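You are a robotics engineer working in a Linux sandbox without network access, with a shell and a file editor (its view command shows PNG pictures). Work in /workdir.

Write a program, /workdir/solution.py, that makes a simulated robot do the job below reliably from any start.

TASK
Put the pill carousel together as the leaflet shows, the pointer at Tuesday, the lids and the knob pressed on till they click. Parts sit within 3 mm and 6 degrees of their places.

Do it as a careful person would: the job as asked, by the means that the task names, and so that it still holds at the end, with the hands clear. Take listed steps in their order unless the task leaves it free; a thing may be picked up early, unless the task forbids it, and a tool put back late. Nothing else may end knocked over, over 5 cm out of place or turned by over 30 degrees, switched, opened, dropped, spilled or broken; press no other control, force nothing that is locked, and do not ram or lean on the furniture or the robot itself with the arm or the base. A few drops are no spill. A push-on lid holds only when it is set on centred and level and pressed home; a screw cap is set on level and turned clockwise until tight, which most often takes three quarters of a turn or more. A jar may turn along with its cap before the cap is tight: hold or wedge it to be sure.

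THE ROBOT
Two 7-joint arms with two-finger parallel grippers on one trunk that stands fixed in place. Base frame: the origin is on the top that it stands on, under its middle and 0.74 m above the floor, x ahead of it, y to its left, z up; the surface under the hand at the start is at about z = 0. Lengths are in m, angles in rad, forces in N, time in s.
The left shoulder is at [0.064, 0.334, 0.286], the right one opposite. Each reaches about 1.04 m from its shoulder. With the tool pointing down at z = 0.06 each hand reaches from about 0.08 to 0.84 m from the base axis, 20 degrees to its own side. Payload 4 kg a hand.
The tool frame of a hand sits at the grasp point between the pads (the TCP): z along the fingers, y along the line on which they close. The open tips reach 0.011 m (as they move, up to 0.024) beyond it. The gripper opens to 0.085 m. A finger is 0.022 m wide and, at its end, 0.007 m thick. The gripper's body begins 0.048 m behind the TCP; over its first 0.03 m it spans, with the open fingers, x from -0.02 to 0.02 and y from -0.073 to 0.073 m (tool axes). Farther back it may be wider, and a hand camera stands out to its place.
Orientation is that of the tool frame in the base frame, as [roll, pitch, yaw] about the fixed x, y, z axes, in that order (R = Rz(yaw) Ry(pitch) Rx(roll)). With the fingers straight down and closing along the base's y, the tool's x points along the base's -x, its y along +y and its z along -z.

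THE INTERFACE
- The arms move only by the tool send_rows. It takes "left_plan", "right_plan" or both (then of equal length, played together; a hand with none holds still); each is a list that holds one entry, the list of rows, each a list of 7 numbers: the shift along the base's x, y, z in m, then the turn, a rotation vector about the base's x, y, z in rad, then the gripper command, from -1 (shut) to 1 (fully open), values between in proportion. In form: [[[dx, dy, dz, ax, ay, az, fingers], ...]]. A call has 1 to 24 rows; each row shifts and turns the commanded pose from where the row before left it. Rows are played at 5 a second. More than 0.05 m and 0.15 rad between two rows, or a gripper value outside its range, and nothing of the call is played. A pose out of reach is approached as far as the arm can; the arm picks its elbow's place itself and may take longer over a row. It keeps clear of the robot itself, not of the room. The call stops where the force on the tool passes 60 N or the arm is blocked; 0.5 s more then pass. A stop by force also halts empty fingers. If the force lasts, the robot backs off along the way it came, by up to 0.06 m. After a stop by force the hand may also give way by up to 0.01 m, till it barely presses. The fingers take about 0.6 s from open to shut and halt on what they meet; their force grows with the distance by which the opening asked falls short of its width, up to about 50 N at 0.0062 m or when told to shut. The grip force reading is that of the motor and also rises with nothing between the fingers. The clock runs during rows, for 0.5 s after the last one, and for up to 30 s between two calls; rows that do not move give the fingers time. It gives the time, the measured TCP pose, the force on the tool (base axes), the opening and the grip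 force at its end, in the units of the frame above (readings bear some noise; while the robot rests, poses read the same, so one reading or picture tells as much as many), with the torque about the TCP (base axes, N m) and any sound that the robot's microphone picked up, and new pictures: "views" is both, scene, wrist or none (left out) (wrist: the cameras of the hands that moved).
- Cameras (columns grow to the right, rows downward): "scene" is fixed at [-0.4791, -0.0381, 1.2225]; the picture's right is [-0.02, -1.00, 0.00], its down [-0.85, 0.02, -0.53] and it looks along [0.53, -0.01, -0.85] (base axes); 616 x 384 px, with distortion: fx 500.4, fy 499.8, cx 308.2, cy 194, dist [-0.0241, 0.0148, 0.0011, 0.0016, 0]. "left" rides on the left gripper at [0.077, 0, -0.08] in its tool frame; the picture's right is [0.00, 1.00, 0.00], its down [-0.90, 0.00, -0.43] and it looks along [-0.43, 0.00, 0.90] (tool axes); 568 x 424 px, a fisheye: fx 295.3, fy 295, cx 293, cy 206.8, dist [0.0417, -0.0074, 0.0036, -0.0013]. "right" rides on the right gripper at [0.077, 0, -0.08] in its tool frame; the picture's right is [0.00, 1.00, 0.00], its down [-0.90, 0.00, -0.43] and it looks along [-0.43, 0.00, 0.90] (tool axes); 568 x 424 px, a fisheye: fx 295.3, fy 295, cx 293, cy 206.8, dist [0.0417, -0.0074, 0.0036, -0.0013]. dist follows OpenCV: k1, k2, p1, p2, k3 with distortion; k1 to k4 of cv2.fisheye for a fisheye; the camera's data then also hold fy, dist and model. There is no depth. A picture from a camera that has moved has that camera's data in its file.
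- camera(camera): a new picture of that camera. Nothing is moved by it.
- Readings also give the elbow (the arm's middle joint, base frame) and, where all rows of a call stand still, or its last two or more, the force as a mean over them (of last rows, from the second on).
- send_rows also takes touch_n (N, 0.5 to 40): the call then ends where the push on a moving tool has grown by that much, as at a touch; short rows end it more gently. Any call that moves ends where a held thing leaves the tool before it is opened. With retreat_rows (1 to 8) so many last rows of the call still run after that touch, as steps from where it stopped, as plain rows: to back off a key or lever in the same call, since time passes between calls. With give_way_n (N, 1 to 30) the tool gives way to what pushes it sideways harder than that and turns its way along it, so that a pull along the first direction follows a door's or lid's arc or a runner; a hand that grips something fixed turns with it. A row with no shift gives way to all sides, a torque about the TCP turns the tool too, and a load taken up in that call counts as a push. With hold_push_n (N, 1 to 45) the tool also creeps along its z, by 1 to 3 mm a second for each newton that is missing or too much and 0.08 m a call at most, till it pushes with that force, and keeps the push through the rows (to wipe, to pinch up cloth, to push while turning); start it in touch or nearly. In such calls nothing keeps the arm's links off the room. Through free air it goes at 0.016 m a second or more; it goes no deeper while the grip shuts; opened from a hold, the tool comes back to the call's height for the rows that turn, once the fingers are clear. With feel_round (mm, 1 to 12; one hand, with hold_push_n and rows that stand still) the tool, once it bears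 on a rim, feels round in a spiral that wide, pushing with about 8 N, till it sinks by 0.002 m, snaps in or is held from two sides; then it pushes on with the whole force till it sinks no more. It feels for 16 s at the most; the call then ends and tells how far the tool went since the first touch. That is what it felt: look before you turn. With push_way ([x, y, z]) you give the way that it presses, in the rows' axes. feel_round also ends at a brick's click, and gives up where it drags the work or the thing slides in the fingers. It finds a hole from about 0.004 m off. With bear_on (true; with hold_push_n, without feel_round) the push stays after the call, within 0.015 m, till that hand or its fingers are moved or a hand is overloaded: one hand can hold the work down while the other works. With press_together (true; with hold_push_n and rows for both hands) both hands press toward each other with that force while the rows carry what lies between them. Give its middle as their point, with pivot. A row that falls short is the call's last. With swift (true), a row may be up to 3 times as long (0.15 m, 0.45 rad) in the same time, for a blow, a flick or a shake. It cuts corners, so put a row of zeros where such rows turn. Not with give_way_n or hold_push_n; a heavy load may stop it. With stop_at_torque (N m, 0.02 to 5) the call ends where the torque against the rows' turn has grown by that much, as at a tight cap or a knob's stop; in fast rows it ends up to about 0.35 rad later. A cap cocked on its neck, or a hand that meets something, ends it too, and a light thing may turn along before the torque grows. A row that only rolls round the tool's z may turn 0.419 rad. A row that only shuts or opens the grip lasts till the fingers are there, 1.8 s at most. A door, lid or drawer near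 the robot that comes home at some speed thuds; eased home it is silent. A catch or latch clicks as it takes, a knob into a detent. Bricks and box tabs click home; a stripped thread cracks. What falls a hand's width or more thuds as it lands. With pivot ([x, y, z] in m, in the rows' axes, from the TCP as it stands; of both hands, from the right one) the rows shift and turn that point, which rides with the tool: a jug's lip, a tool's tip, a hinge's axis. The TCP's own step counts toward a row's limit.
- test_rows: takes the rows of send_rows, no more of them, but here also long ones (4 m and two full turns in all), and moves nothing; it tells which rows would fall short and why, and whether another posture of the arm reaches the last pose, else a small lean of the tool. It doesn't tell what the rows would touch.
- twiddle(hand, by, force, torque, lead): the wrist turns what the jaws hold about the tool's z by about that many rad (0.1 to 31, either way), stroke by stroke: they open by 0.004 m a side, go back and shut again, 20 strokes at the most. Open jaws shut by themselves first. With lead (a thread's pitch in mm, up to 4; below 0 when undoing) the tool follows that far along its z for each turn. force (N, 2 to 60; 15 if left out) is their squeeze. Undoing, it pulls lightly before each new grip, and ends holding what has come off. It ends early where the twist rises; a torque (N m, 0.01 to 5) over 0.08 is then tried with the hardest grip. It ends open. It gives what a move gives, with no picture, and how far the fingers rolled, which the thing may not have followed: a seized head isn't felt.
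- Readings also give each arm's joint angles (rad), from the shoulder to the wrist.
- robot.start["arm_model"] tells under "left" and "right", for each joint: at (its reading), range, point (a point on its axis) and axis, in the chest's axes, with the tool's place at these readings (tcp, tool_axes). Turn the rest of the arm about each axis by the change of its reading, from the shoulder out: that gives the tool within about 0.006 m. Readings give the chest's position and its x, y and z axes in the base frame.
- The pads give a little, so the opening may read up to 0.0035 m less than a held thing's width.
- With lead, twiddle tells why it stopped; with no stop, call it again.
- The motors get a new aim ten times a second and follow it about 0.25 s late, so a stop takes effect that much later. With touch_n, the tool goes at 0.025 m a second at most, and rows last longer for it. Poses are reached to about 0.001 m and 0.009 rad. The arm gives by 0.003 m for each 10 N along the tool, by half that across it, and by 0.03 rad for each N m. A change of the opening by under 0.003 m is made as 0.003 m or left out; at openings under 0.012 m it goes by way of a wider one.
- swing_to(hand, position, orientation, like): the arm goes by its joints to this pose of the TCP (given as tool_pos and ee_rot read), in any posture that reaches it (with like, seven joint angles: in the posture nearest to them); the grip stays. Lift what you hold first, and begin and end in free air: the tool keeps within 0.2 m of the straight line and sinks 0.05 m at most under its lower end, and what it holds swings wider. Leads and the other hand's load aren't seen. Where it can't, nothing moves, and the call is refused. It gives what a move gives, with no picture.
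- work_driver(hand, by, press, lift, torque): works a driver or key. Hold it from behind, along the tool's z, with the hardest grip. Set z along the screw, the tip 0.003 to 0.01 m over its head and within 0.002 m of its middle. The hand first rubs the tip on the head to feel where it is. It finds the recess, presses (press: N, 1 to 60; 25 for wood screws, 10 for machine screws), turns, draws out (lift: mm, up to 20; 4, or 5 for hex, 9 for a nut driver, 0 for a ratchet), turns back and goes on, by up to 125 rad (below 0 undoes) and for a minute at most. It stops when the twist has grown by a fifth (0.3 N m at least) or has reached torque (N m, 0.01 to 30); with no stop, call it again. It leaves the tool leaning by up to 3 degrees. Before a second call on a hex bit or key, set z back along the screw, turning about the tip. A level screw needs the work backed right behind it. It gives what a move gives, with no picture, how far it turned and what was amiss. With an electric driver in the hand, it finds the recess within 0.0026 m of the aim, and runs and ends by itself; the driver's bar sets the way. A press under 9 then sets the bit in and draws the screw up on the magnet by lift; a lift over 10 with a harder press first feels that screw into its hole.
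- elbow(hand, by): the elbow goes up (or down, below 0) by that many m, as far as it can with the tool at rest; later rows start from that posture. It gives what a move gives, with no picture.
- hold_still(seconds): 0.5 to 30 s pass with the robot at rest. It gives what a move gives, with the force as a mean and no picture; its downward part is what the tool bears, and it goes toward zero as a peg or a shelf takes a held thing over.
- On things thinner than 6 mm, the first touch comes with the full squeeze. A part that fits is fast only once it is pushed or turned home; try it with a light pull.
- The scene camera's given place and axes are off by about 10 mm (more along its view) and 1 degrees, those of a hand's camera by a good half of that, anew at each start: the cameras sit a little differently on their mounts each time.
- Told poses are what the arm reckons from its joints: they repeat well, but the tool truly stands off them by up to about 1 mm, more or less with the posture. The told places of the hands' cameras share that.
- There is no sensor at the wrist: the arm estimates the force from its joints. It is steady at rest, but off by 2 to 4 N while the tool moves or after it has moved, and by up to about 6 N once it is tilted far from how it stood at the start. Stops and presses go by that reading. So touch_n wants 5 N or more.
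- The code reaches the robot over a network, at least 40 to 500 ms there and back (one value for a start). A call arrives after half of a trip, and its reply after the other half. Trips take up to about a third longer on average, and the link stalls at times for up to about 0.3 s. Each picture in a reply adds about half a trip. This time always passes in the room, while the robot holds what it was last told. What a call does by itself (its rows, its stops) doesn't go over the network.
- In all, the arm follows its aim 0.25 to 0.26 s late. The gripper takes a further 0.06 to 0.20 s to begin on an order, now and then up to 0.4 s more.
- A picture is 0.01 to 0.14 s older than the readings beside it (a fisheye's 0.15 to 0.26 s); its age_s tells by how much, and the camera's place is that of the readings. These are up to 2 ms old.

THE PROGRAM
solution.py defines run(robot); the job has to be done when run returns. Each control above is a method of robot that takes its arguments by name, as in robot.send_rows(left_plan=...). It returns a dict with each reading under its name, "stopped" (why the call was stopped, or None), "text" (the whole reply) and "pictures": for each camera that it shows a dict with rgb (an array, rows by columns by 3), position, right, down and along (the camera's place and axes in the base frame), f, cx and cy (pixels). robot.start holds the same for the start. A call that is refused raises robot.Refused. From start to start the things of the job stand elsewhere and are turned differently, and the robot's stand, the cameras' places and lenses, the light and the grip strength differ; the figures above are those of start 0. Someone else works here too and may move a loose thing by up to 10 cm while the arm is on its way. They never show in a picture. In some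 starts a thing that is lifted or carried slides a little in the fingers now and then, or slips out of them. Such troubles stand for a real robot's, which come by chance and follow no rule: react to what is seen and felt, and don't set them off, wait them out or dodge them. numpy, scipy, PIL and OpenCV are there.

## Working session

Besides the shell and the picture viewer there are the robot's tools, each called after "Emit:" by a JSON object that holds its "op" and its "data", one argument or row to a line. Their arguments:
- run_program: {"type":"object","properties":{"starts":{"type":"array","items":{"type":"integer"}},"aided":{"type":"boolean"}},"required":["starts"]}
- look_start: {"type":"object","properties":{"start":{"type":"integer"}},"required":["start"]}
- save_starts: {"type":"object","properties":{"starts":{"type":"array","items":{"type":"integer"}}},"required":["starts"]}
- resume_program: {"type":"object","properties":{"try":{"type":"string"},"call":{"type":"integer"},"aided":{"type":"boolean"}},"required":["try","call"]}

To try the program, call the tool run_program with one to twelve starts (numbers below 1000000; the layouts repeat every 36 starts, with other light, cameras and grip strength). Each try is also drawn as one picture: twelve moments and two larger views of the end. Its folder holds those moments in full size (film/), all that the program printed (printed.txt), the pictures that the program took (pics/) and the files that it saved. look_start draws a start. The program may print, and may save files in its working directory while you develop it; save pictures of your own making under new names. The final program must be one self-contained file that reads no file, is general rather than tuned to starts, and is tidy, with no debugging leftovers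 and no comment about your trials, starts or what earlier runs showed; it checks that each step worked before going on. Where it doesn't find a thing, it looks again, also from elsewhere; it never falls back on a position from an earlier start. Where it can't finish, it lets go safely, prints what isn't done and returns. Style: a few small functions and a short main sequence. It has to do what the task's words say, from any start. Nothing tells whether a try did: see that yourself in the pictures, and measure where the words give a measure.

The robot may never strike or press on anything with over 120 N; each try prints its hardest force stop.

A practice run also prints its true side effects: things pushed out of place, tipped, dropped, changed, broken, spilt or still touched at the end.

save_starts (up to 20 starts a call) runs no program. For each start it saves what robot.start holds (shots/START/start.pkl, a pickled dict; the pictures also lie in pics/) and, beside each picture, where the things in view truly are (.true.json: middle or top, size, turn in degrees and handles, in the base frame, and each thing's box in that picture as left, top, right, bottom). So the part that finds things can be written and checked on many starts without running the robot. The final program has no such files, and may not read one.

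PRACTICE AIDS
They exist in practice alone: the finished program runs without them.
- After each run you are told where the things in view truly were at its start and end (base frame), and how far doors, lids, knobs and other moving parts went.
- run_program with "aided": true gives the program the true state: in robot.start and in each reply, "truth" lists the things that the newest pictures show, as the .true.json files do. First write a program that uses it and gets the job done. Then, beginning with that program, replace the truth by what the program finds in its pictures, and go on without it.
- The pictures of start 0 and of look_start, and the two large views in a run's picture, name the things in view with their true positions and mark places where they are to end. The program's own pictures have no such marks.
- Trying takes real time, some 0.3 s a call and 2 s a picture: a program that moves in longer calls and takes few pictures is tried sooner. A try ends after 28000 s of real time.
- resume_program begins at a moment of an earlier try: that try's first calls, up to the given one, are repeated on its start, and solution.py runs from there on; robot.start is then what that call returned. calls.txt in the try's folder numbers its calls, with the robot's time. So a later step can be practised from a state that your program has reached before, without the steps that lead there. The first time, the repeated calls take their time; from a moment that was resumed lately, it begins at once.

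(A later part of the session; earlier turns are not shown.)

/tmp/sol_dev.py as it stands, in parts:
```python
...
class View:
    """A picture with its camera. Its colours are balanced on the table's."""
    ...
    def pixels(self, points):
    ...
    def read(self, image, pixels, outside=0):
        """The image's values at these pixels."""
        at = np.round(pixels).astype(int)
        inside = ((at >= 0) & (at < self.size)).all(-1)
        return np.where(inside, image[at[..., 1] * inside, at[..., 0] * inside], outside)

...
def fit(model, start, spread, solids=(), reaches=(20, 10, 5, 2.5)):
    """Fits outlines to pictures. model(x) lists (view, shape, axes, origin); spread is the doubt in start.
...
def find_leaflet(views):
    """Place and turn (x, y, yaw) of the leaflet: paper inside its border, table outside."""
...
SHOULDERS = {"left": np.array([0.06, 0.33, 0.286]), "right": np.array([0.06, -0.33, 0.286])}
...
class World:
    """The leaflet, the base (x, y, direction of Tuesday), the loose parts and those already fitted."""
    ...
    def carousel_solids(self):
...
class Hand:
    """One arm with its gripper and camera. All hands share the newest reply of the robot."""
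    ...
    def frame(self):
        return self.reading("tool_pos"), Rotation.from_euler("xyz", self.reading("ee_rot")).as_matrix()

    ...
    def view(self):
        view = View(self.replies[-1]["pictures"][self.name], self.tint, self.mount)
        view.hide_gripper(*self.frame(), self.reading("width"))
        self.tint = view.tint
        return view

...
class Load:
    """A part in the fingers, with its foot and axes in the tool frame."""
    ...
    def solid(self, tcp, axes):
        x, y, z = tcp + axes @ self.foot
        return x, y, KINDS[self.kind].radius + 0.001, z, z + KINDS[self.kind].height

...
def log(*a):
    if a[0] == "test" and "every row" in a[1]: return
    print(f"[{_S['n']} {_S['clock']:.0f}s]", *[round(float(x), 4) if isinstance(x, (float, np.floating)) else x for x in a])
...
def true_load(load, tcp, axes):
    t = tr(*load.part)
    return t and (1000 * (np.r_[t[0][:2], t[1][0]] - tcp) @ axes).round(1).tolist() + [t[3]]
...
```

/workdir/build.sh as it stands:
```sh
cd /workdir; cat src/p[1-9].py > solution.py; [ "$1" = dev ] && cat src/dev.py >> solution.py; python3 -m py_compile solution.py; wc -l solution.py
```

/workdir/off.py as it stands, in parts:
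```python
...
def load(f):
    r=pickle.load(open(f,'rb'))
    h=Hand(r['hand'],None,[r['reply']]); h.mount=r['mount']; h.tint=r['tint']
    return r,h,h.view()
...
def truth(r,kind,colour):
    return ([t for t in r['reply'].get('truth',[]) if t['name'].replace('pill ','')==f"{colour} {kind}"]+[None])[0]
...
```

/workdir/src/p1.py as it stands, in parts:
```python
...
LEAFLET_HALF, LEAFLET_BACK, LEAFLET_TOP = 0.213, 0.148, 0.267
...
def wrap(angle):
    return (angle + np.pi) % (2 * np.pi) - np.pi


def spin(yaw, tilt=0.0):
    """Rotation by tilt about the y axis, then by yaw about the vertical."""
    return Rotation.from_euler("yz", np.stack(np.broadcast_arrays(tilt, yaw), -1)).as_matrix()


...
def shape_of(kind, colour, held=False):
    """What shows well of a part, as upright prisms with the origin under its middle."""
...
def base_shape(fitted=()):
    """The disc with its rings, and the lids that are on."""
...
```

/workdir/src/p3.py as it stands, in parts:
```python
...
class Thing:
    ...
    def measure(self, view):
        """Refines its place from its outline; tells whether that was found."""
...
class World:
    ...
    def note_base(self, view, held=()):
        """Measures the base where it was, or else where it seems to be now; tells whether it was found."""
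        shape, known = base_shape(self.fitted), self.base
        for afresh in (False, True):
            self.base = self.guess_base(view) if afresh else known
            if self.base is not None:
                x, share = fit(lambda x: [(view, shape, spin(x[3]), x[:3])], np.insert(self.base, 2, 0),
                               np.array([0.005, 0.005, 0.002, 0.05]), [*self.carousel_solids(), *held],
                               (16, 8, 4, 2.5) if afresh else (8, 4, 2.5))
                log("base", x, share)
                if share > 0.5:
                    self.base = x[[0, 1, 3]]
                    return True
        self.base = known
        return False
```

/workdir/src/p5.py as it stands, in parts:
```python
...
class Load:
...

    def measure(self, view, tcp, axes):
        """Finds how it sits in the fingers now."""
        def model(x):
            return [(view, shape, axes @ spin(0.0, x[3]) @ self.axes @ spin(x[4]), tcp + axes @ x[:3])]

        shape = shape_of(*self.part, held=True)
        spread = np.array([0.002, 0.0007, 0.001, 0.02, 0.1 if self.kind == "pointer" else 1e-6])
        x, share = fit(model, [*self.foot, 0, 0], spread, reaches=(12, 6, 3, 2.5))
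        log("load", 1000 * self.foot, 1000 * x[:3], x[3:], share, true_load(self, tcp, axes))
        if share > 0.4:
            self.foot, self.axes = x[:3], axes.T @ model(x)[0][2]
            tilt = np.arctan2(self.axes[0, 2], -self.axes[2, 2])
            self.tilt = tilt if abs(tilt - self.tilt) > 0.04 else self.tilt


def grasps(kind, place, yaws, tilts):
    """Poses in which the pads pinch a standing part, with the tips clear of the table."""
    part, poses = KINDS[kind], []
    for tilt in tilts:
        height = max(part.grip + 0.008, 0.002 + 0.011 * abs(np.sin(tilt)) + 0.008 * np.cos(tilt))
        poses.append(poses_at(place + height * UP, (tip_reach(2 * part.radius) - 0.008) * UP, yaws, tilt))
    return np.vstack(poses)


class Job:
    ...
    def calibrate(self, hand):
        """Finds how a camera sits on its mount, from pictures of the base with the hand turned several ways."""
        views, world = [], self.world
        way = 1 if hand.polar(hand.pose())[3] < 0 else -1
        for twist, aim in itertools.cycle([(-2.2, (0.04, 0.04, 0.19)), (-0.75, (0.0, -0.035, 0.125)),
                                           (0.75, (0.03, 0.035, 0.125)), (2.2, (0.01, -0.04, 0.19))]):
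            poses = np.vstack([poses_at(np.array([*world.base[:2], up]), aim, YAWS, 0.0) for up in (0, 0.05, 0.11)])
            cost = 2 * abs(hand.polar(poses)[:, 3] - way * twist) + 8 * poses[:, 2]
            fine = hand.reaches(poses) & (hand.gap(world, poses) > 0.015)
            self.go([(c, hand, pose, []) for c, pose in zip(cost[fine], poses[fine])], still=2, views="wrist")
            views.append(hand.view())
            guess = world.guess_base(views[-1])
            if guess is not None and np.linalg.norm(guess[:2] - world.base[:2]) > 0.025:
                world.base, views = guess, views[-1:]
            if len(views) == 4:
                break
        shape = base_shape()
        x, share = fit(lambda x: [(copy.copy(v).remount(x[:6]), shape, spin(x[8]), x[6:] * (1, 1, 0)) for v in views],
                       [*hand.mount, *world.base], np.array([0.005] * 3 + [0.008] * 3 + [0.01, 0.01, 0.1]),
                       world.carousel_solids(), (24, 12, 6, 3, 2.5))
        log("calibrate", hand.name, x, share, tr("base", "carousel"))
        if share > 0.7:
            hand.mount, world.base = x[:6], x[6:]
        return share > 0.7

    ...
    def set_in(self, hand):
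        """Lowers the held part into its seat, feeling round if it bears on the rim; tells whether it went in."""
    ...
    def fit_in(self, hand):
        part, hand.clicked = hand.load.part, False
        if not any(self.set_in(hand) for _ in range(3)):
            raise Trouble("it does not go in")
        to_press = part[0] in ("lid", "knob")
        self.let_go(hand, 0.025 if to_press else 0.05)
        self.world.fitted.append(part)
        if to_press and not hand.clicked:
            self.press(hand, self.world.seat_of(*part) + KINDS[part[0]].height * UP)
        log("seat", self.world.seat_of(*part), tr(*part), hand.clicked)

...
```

```bash
cd /workdir && grep -h -E "press|=====|seat" runs/009_start7/printed.txt | tail -32 | cut -c1-200; python3 - <<'E'
import pickle,glob,numpy as np
np.set_printoptions(precision=2,suppress=True,linewidth=200)
for f in sorted(glob.glob('runs/009_start7/view*.pkl'))[::8]:
    r=pickle.load(open(f,'rb')); h=r['hand']
    print(f[-11:],np.array(r['reply'][h+'_joint angles']),np.array(r['reply'][h+'_elbow']),np.array(r['reply'][h+'_tool_pos']))
E
```

```text
[124 198s] ===== pot purple
[137 217s] seat [0.1655 0.028  0.016 ] ([0.164, 0.028, 0.037], [0.016, 0.058], 86.0, 0) False
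[137 217s] ===== pot blue
[234 407s] seat [ 0.2121 -0.0084  0.016 ] ([0.213, -0.013, 0.041], [0.014, 0.067], 93.0, 17) False
[234 407s] ===== lid green
[253 436s] press 24 1.2473 [-2.4 -2.7 24. ] False
[254 437s] press 35 0.3473 [-4.5 -6.  36.5] True
[255 438s] seat [ 0.2744 -0.0161  0.05  ] ([0.274, -0.015, 0.056], [0.05, 0.062], -109.0, 0) True
[255 438s] ===== lid yellow
[272 462s] press 24 -0.2527 [-1.9 -3.  24. ] True
[273 462s] seat [0.3112 0.0283 0.05  ] ([0.311, 0.029, 0.056], [0.05, 0.062], -2.0, 0) True
[273 462s] ===== lid orange
[290 486s] press 24 0.4473 [-1.9 -6.5 24. ] True
[291 487s] seat [0.2994 0.0846 0.05  ] ([0.299, 0.085, 0.056], [0.05, 0.062], 82.0, 0) True
[291 487s] ===== lid red
[394 628s] press 24 0.6473 [-2.8  2.  25.2] False
[395 629s] press 35 -0.4527 [-5.3  4.8 36.6] True
[396 630s] seat [0.2494 0.1107 0.05  ] ([0.249, 0.11, 0.056], [0.05, 0.062], -168.0, 0) True
[396 630s] ===== lid pink
[413 654s] press 24 -0.3527 [-1.1  2.3 23.7] True
[414 655s] seat [0.1975 0.0869 0.05  ] None True
[414 655s] ===== lid purple
[434 681s] press 24 -0.3527 [-2.   3.8 25.5] True
[435 682s] seat [0.1834 0.0318 0.05  ] ([0.182, 0.031, 0.056], [0.05, 0.062], -104.0, 0) True
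[435 682s] ===== lid blue
[453 711s] press 24 -0.2527 [-1.8  5.2 24.6] True
[454 712s] seat [ 0.2181 -0.0143  0.05  ] ([0.217, -0.015, 0.056], [0.05, 0.062], -91.0, 0) True
[454 712s] ===== pointer black
[611 912s] seat [0.2463 0.0439 0.062 ] ([0.262, 0.041, 0.067], [0.062, 0.071], 77.0, 0) False
[611 912s] ===== knob white
[637 946s] press 24 0.5473 [-2.9  3.7 23.1] True
[638 946s] seat [0.2479 0.0446 0.071 ] None True
iew000l.pkl [-0.01  0.26 -0.56  1.48  0.14  1.44  2.59] [0.17 0.34 0.69] [0.43 0.17 0.34]
iew016l.pkl [ 1.63 -0.26  0.11  2.16  0.21  1.33 -2.11] [0.07 0.43 0.69] [0.13 0.17 0.29]
iew037r.pkl [ 0.87  0.41 -0.19  2.01 -0.35  0.6  -1.8 ] [ 0.17 -0.21  0.67] [0.21 0.07 0.14]
iew098l.pkl [ 1.94  0.27  1.22  2.38 -0.4   0.7   0.36] [0.03 0.22 0.69] [0.21 0.13 0.14]
iew162l.pkl [ 2.5   0.55  1.37  2.35 -0.71  0.48 -0.11] [-0.11  0.19  0.64] [ 0.17 -0.    0.14]
iew243r.pkl [ 1.07  0.42  0.    2.03 -0.01  0.69 -1.33] [ 0.15 -0.18  0.67] [ 0.24 -0.    0.12]
iew304l.pkl [ 0.75  0.37  0.04  2.17 -0.28  0.85 -0.5 ] [0.18 0.23 0.68] [0.22 0.11 0.12]
iew330l.pkl [ 1.11 -0.12 -0.09  2.06  0.14  1.05 -0.74] [0.04 0.38 0.7 ] [0.2  0.07 0.29]
iew356l.pkl [ 1.04  0.23  0.14  2.36 -0.07  0.56 -0.58] [0.11 0.25 0.7 ] [0.22 0.12 0.12]
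iew379l.pkl [ 1.03  0.76  0.36  1.5  -0.31  0.95 -1.62] [0.21 0.08 0.59] [ 0.42 -0.06  0.09]
iew458r.pkl [-0.21  0.42 -0.09  2.16  0.06  0.56  0.73] [ 0.23 -0.37  0.67] [ 0.39 -0.38  0.1 ]
iew477r.pkl [ 1.89  0.39  0.73  1.54 -0.06  1.32 -1.69] [ 0.02 -0.17  0.67] [0.2  0.07 0.29]
iew503r.pkl [ 1.6   0.55  0.59  1.88 -0.4   0.83 -1.39] [ 0.06 -0.11  0.64] [0.22 0.06 0.12]
iew529r.pkl [ 1.83  0.38  0.64  1.54 -0.03  1.33 -1.74] [ 0.03 -0.17  0.68] [0.2  0.07 0.29]
iew555r.pkl [ 1.34  0.48  0.21  1.9  -0.14  0.77 -1.3 ] [ 0.11 -0.14  0.66] [0.21 0.05 0.12]
iew581r.pkl [ 1.89  0.23  0.63  1.73  0.06  1.18 -1.31] [ 0.04 -0.23  0.69] [0.19 0.05 0.29]
iew620l.pkl [ 0.93  0.3  -0.13  2.2   0.05  0.64 -0.58] [0.14 0.23 0.69] [0.22 0.06 0.13]
```

```bash
cd /workdir && cat > t14.py <<'E'
exec(open('off.py').read())
tiles=[]
for k in (1,4,9,13,18,22,30,35):
    s=pickle.load(open(f'shots/{k}/start.pkl','rb'))
    hs=[Hand(n,None,[s]) for n in SHOULDERS]; vs=[h.view() for h in hs]+[View(s['pictures']['scene'])]
    L=find_leaflet(vs)
    slope=np.array([LEAFLET_BACK,0,LEAFLET_TOP])
    u,w=np.meshgrid(np.linspace(.215,-.215,430),np.linspace(1,0,305))
    P=(w[...,None]*slope+u[...,None]*np.array([0,1,0]))@spin(L[2]).T+L*(1,1,0)
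    best=max(vs,key=lambda v:((v.pixels(P)>0)&(v.pixels(P)<v.size)).all(-1).mean()*np.ptp(v.pixels(P)[...,0])**.3)
    tiles.append(cv2.remap(best.picture['rgb'][...,::-1].copy(),best.pixels(P).astype(np.float32),None,cv2.INTER_CUBIC))
cv2.imwrite('v/leaf.png',np.vstack([np.hstack(tiles[:4]),np.hstack(tiles[4:])]))
E
python3 t14.py
```

```text
(no output)
```

View /workdir/v/leaf.png

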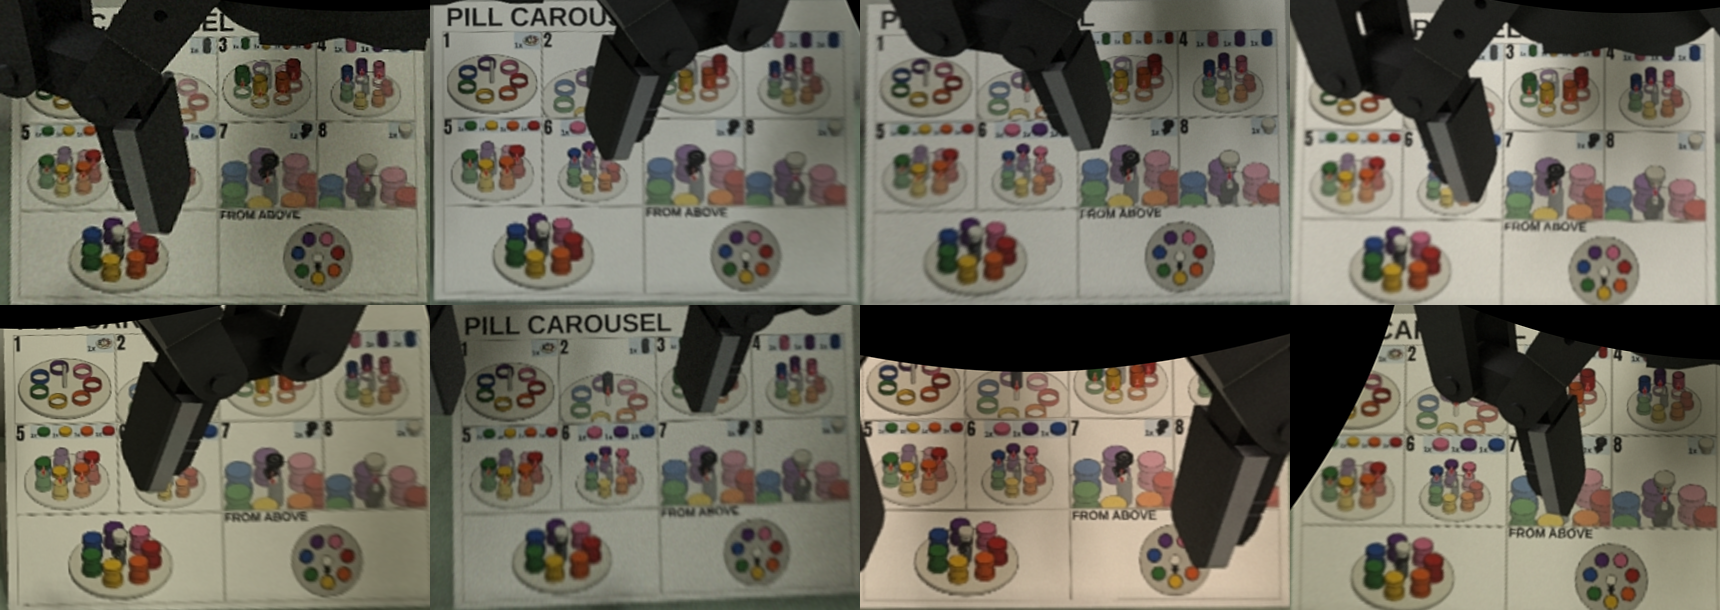

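```bash
cd /workdir && cat > t15.py <<'E'
exec(open('off.py').read())
import sys
np.set_printoptions(precision=2)
for run in sys.argv[1:]:
  done={}
  for f in sorted(glob.glob(run+'/view*.pkl')):
    r=pickle.load(open(f,'rb'))
    if not r['load'] or r['reply'][r['hand']+'_tool_pos'][2]>.17: continue
    key=(r['load']['kind'],r['load']['colour'])
    done[key]=done.get(key,0)+1
    if done[key]>1: continue
    r,h,v=load(f); tcp,axes=h.frame()
    w=World(r['leaflet']); w.base=r['base']; w.fitted=r['fitted']
    L=Load.__new__(Load); L.__dict__.update(r['load'])
    t=truth(r,'base','carousel') or truth(r,'carousel','base')
    t=[q for q in r['reply']['truth'] if 'base' in q['name']]
    out=[]
    for off in ([0,0,0],[.004,-.003,.03],[.02,0.01,0.3]):
        x,s=fit(lambda x:[(v,base_shape(w.fitted),spin(x[3]),x[:3])],np.insert(w.base+off,2,0),np.array([.005,.005,.002,.05]),[*w.carousel_solids(),L.solid(tcp,axes)],(8,4,2.5))
        e=np.r_[1000*(x[:2]-t[0]['centre'][:2]),1000*x[2],np.degrees(wrap(x[3]-np.radians(t[0]['yaw']-90)))] if t else x
        out+=[e,round(s,2)] if off[0]<.01 else [round(s,2)]
    print(f[-11:-4],*key,*out)
E
python3 t15.py runs/009_start7 runs/009_start5
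```

```text
iew037r column grey [ 0.74 -0.99 -0.67  0.46] 0.82 [ 0.75 -1.   -0.64  0.46] 0.82 0.09
iew051r pot green [ 0.83 -0.29  0.31  0.42] 0.86 [ 0.84 -0.29  0.27  0.43] 0.85 0.11
iew070l pot yellow [ 1.31 -0.32  0.17 -0.02] 0.77 [ 1.32 -0.32  0.17 -0.01] 0.77 0.68
iew085l pot orange [ 1.08 -0.89 -0.24  0.09] 0.77 [ 1.1  -0.91 -0.26  0.09] 0.76 0.15
iew098l pot red [ 2.59 -0.28 -0.91  0.06] 0.74 [ 2.64 -0.28 -0.89  0.11] 0.72 0.25
iew115l pot pink [1.36 0.49 0.03 0.8 ] 0.68 [1.38 0.49 0.05 0.83] 0.69 0.09
iew131l pot purple [1.95 0.9  0.28 0.74] 0.86 [1.98 0.91 0.23 0.77] 0.86 0.09
iew144l pot blue [1.13 1.29 0.06 0.95] 0.87 [1.14 1.28 0.05 0.98] 0.87 0.1
iew243r lid green [ 0.2  -0.57  0.22 -0.4 ] 0.82 [ 0.2  -0.58  0.22 -0.4 ] 0.81 0.13
iew262r lid yellow [-0.33 -0.62  0.55 -0.25] 0.66 [-0.32 -0.63  0.56 -0.26] 0.66 0.14
iew280r lid orange [ 0.01 -1.    0.13  0.25] 0.68 [ 0.01 -0.99  0.12  0.27] 0.69 0.13
iew300l lid red [ 1.93 -0.37  0.05  0.41] 0.67 [ 1.94 -0.38  0.07  0.41] 0.67 0.15
iew403l lid pink [ 1.76 -0.01  0.26  0.19] 0.82 [ 1.76 -0.02  0.26  0.18] 0.82 0.07
iew421l lid purple [ 1.43  0.32  0.53 -0.03] 0.79 [ 1.44  0.31  0.51 -0.  ] 0.8 0.08
iew442l lid blue [0.88 0.13 0.26 0.24] 0.77 [0.88 0.13 0.25 0.24] 0.77 0.08
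iew463r pointer black [-0.03 -0.92  0.08  0.05] 0.63 [-0.04 -0.94  0.11  0.09] 0.65 0.13
iew620l knob white [0.96 0.03 0.21 0.38] 0.61 [0.95 0.04 0.22 0.36] 0.6 0.11
iew037r column grey [-0.42 -0.06 -0.35  0.05] 0.93 [-0.39 -0.12 -0.34  0.12] 0.94 0.06
iew052r pot green [ 0.62 -0.44 -0.46  0.01] 0.91 [ 0.67 -0.47 -0.48  0.08] 0.93 0.18
iew073r pot yellow [-0.09 -0.47 -0.43 -0.07] 0.84 [-0.07 -0.48 -0.45 -0.06] 0.83 0.08
iew093l pot orange [ 1.73  0.88 -0.24  0.1 ] 0.83 [ 1.73  0.86 -0.27  0.14] 0.84 0.1
iew109r pot red [ 0.19  0.53 -0.24 -0.39] 0.86 [ 0.22  0.54 -0.23 -0.37] 0.86 0.11
iew122r pot pink [-0.12 -0.68 -0.46  0.31] 0.85 [-0.12 -0.67 -0.48  0.32] 0.85 0.16
iew158r pot purple [-0.61  0.2  -0.14  0.52] 0.83 [-0.61  0.2  -0.13  0.52] 0.83 0.26
iew171r pot blue [-0.08  0.16 -0.14  0.66] 0.81 [-0.08  0.16 -0.13  0.67] 0.81 0.8
iew229r lid green [ 0.24 -0.53  0.24 -0.09] 0.92 [ 0.25 -0.53  0.29 -0.12] 0.91 0.19
iew248r lid yellow [ 0.17 -0.1   0.06 -0.28] 0.81 [ 0.18 -0.1   0.06 -0.27] 0.81 0.11
iew269r lid orange [ 1.12  0.3   0.14 -0.37] 0.75 [ 1.12  0.3   0.13 -0.34] 0.75 0.13
iew291l lid red [ 1.95  0.36  0.37 -0.18] 0.75 [ 1.96  0.35  0.36 -0.2 ] 0.75 0.18
iew311r lid pink [-0.11 -0.2  -0.43 -0.33] 0.74 [-0.1  -0.22 -0.44 -0.33] 0.74 0.14
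iew329r lid purple [ 0.44 -0.65 -0.17 -0.39] 0.68 [ 0.45 -0.65 -0.18 -0.38] 0.67 0.1
iew349l lid blue [ 2.27 -0.63  0.01  0.47] 0.79 [ 2.29 -0.63  0.02  0.49] 0.79 0.08
iew371r pointer black [ 0.4   0.32  0.09 -0.11] 0.8 [ 0.43  0.27  0.06 -0.08] 0.74 0.12
iew389l knob white [1.88 0.64 0.12 0.27] 0.74 [1.89 0.63 0.12 0.28] 0.73 0.52
```

```bash
cd /workdir && python3 - <<'E'
s=open('src/p3.py').read()
s=s.replace("if share > 0.5:\n                    self.base","if share > 0.45:\n                    self.base")
open('src/p3.py','w').write(s)
s=open('src/p5.py').read()
a=s.index('    def measure(self, view, tcp, axes):'); b=s.index('def grasps(')
s=s[:a]+'''    def measure(self, view, tcp, axes):
        """Finds how it sits in the fingers now. Its depth in them is kept unless it has clearly slid."""
        def model(x):
            return [(view, shape, axes @ self.axes @ spin(x[3]), tcp + axes @ x[:3])]

        shape, turn = shape_of(*self.part, held=True), 0.1 if self.kind == "pointer" else 1e-6
        for depth in (0.003, 0.0001):
            x, share = fit(model, [*self.foot, 0], np.array([0.002, 0.001, depth, turn]), reaches=(12, 6, 3, 2.5))
            log("load", 1000 * self.foot, 1000 * (x[:3] - self.foot), x[3:], share, true_load(self, tcp, axes))
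            if share > 0.6 and abs(x[2] - self.foot[2]) > 0.0022:
                break
        if share > 0.4:
            self.foot, self.axes = x[:3], self.axes @ spin(x[3])


'''+s[b:]
s=s.replace("if not any(self.set_in(hand) for _ in range(3)):","if not (self.set_in(hand) or self.set_in(hand)):")
s=s.replace('''        for twist, aim in itertools.cycle([(-2.2, (0.04, 0.04, 0.19)), (-0.75, (0.0, -0.035, 0.125)),
                                           (0.75, (0.03, 0.035, 0.125)), (2.2, (0.01, -0.04, 0.19))]):''','''        for twist, aim in 2 * [(-2.2, (0.04, 0.04, 0.19)), (-0.75, (0.0, -0.035, 0.125)),
                               (0.75, (0.03, 0.035, 0.125)), (2.2, (0.01, -0.04, 0.19))]:''')
open('src/p5.py','w').write(s)
E
sh build.sh dev
```

```text
1100 solution.py
```

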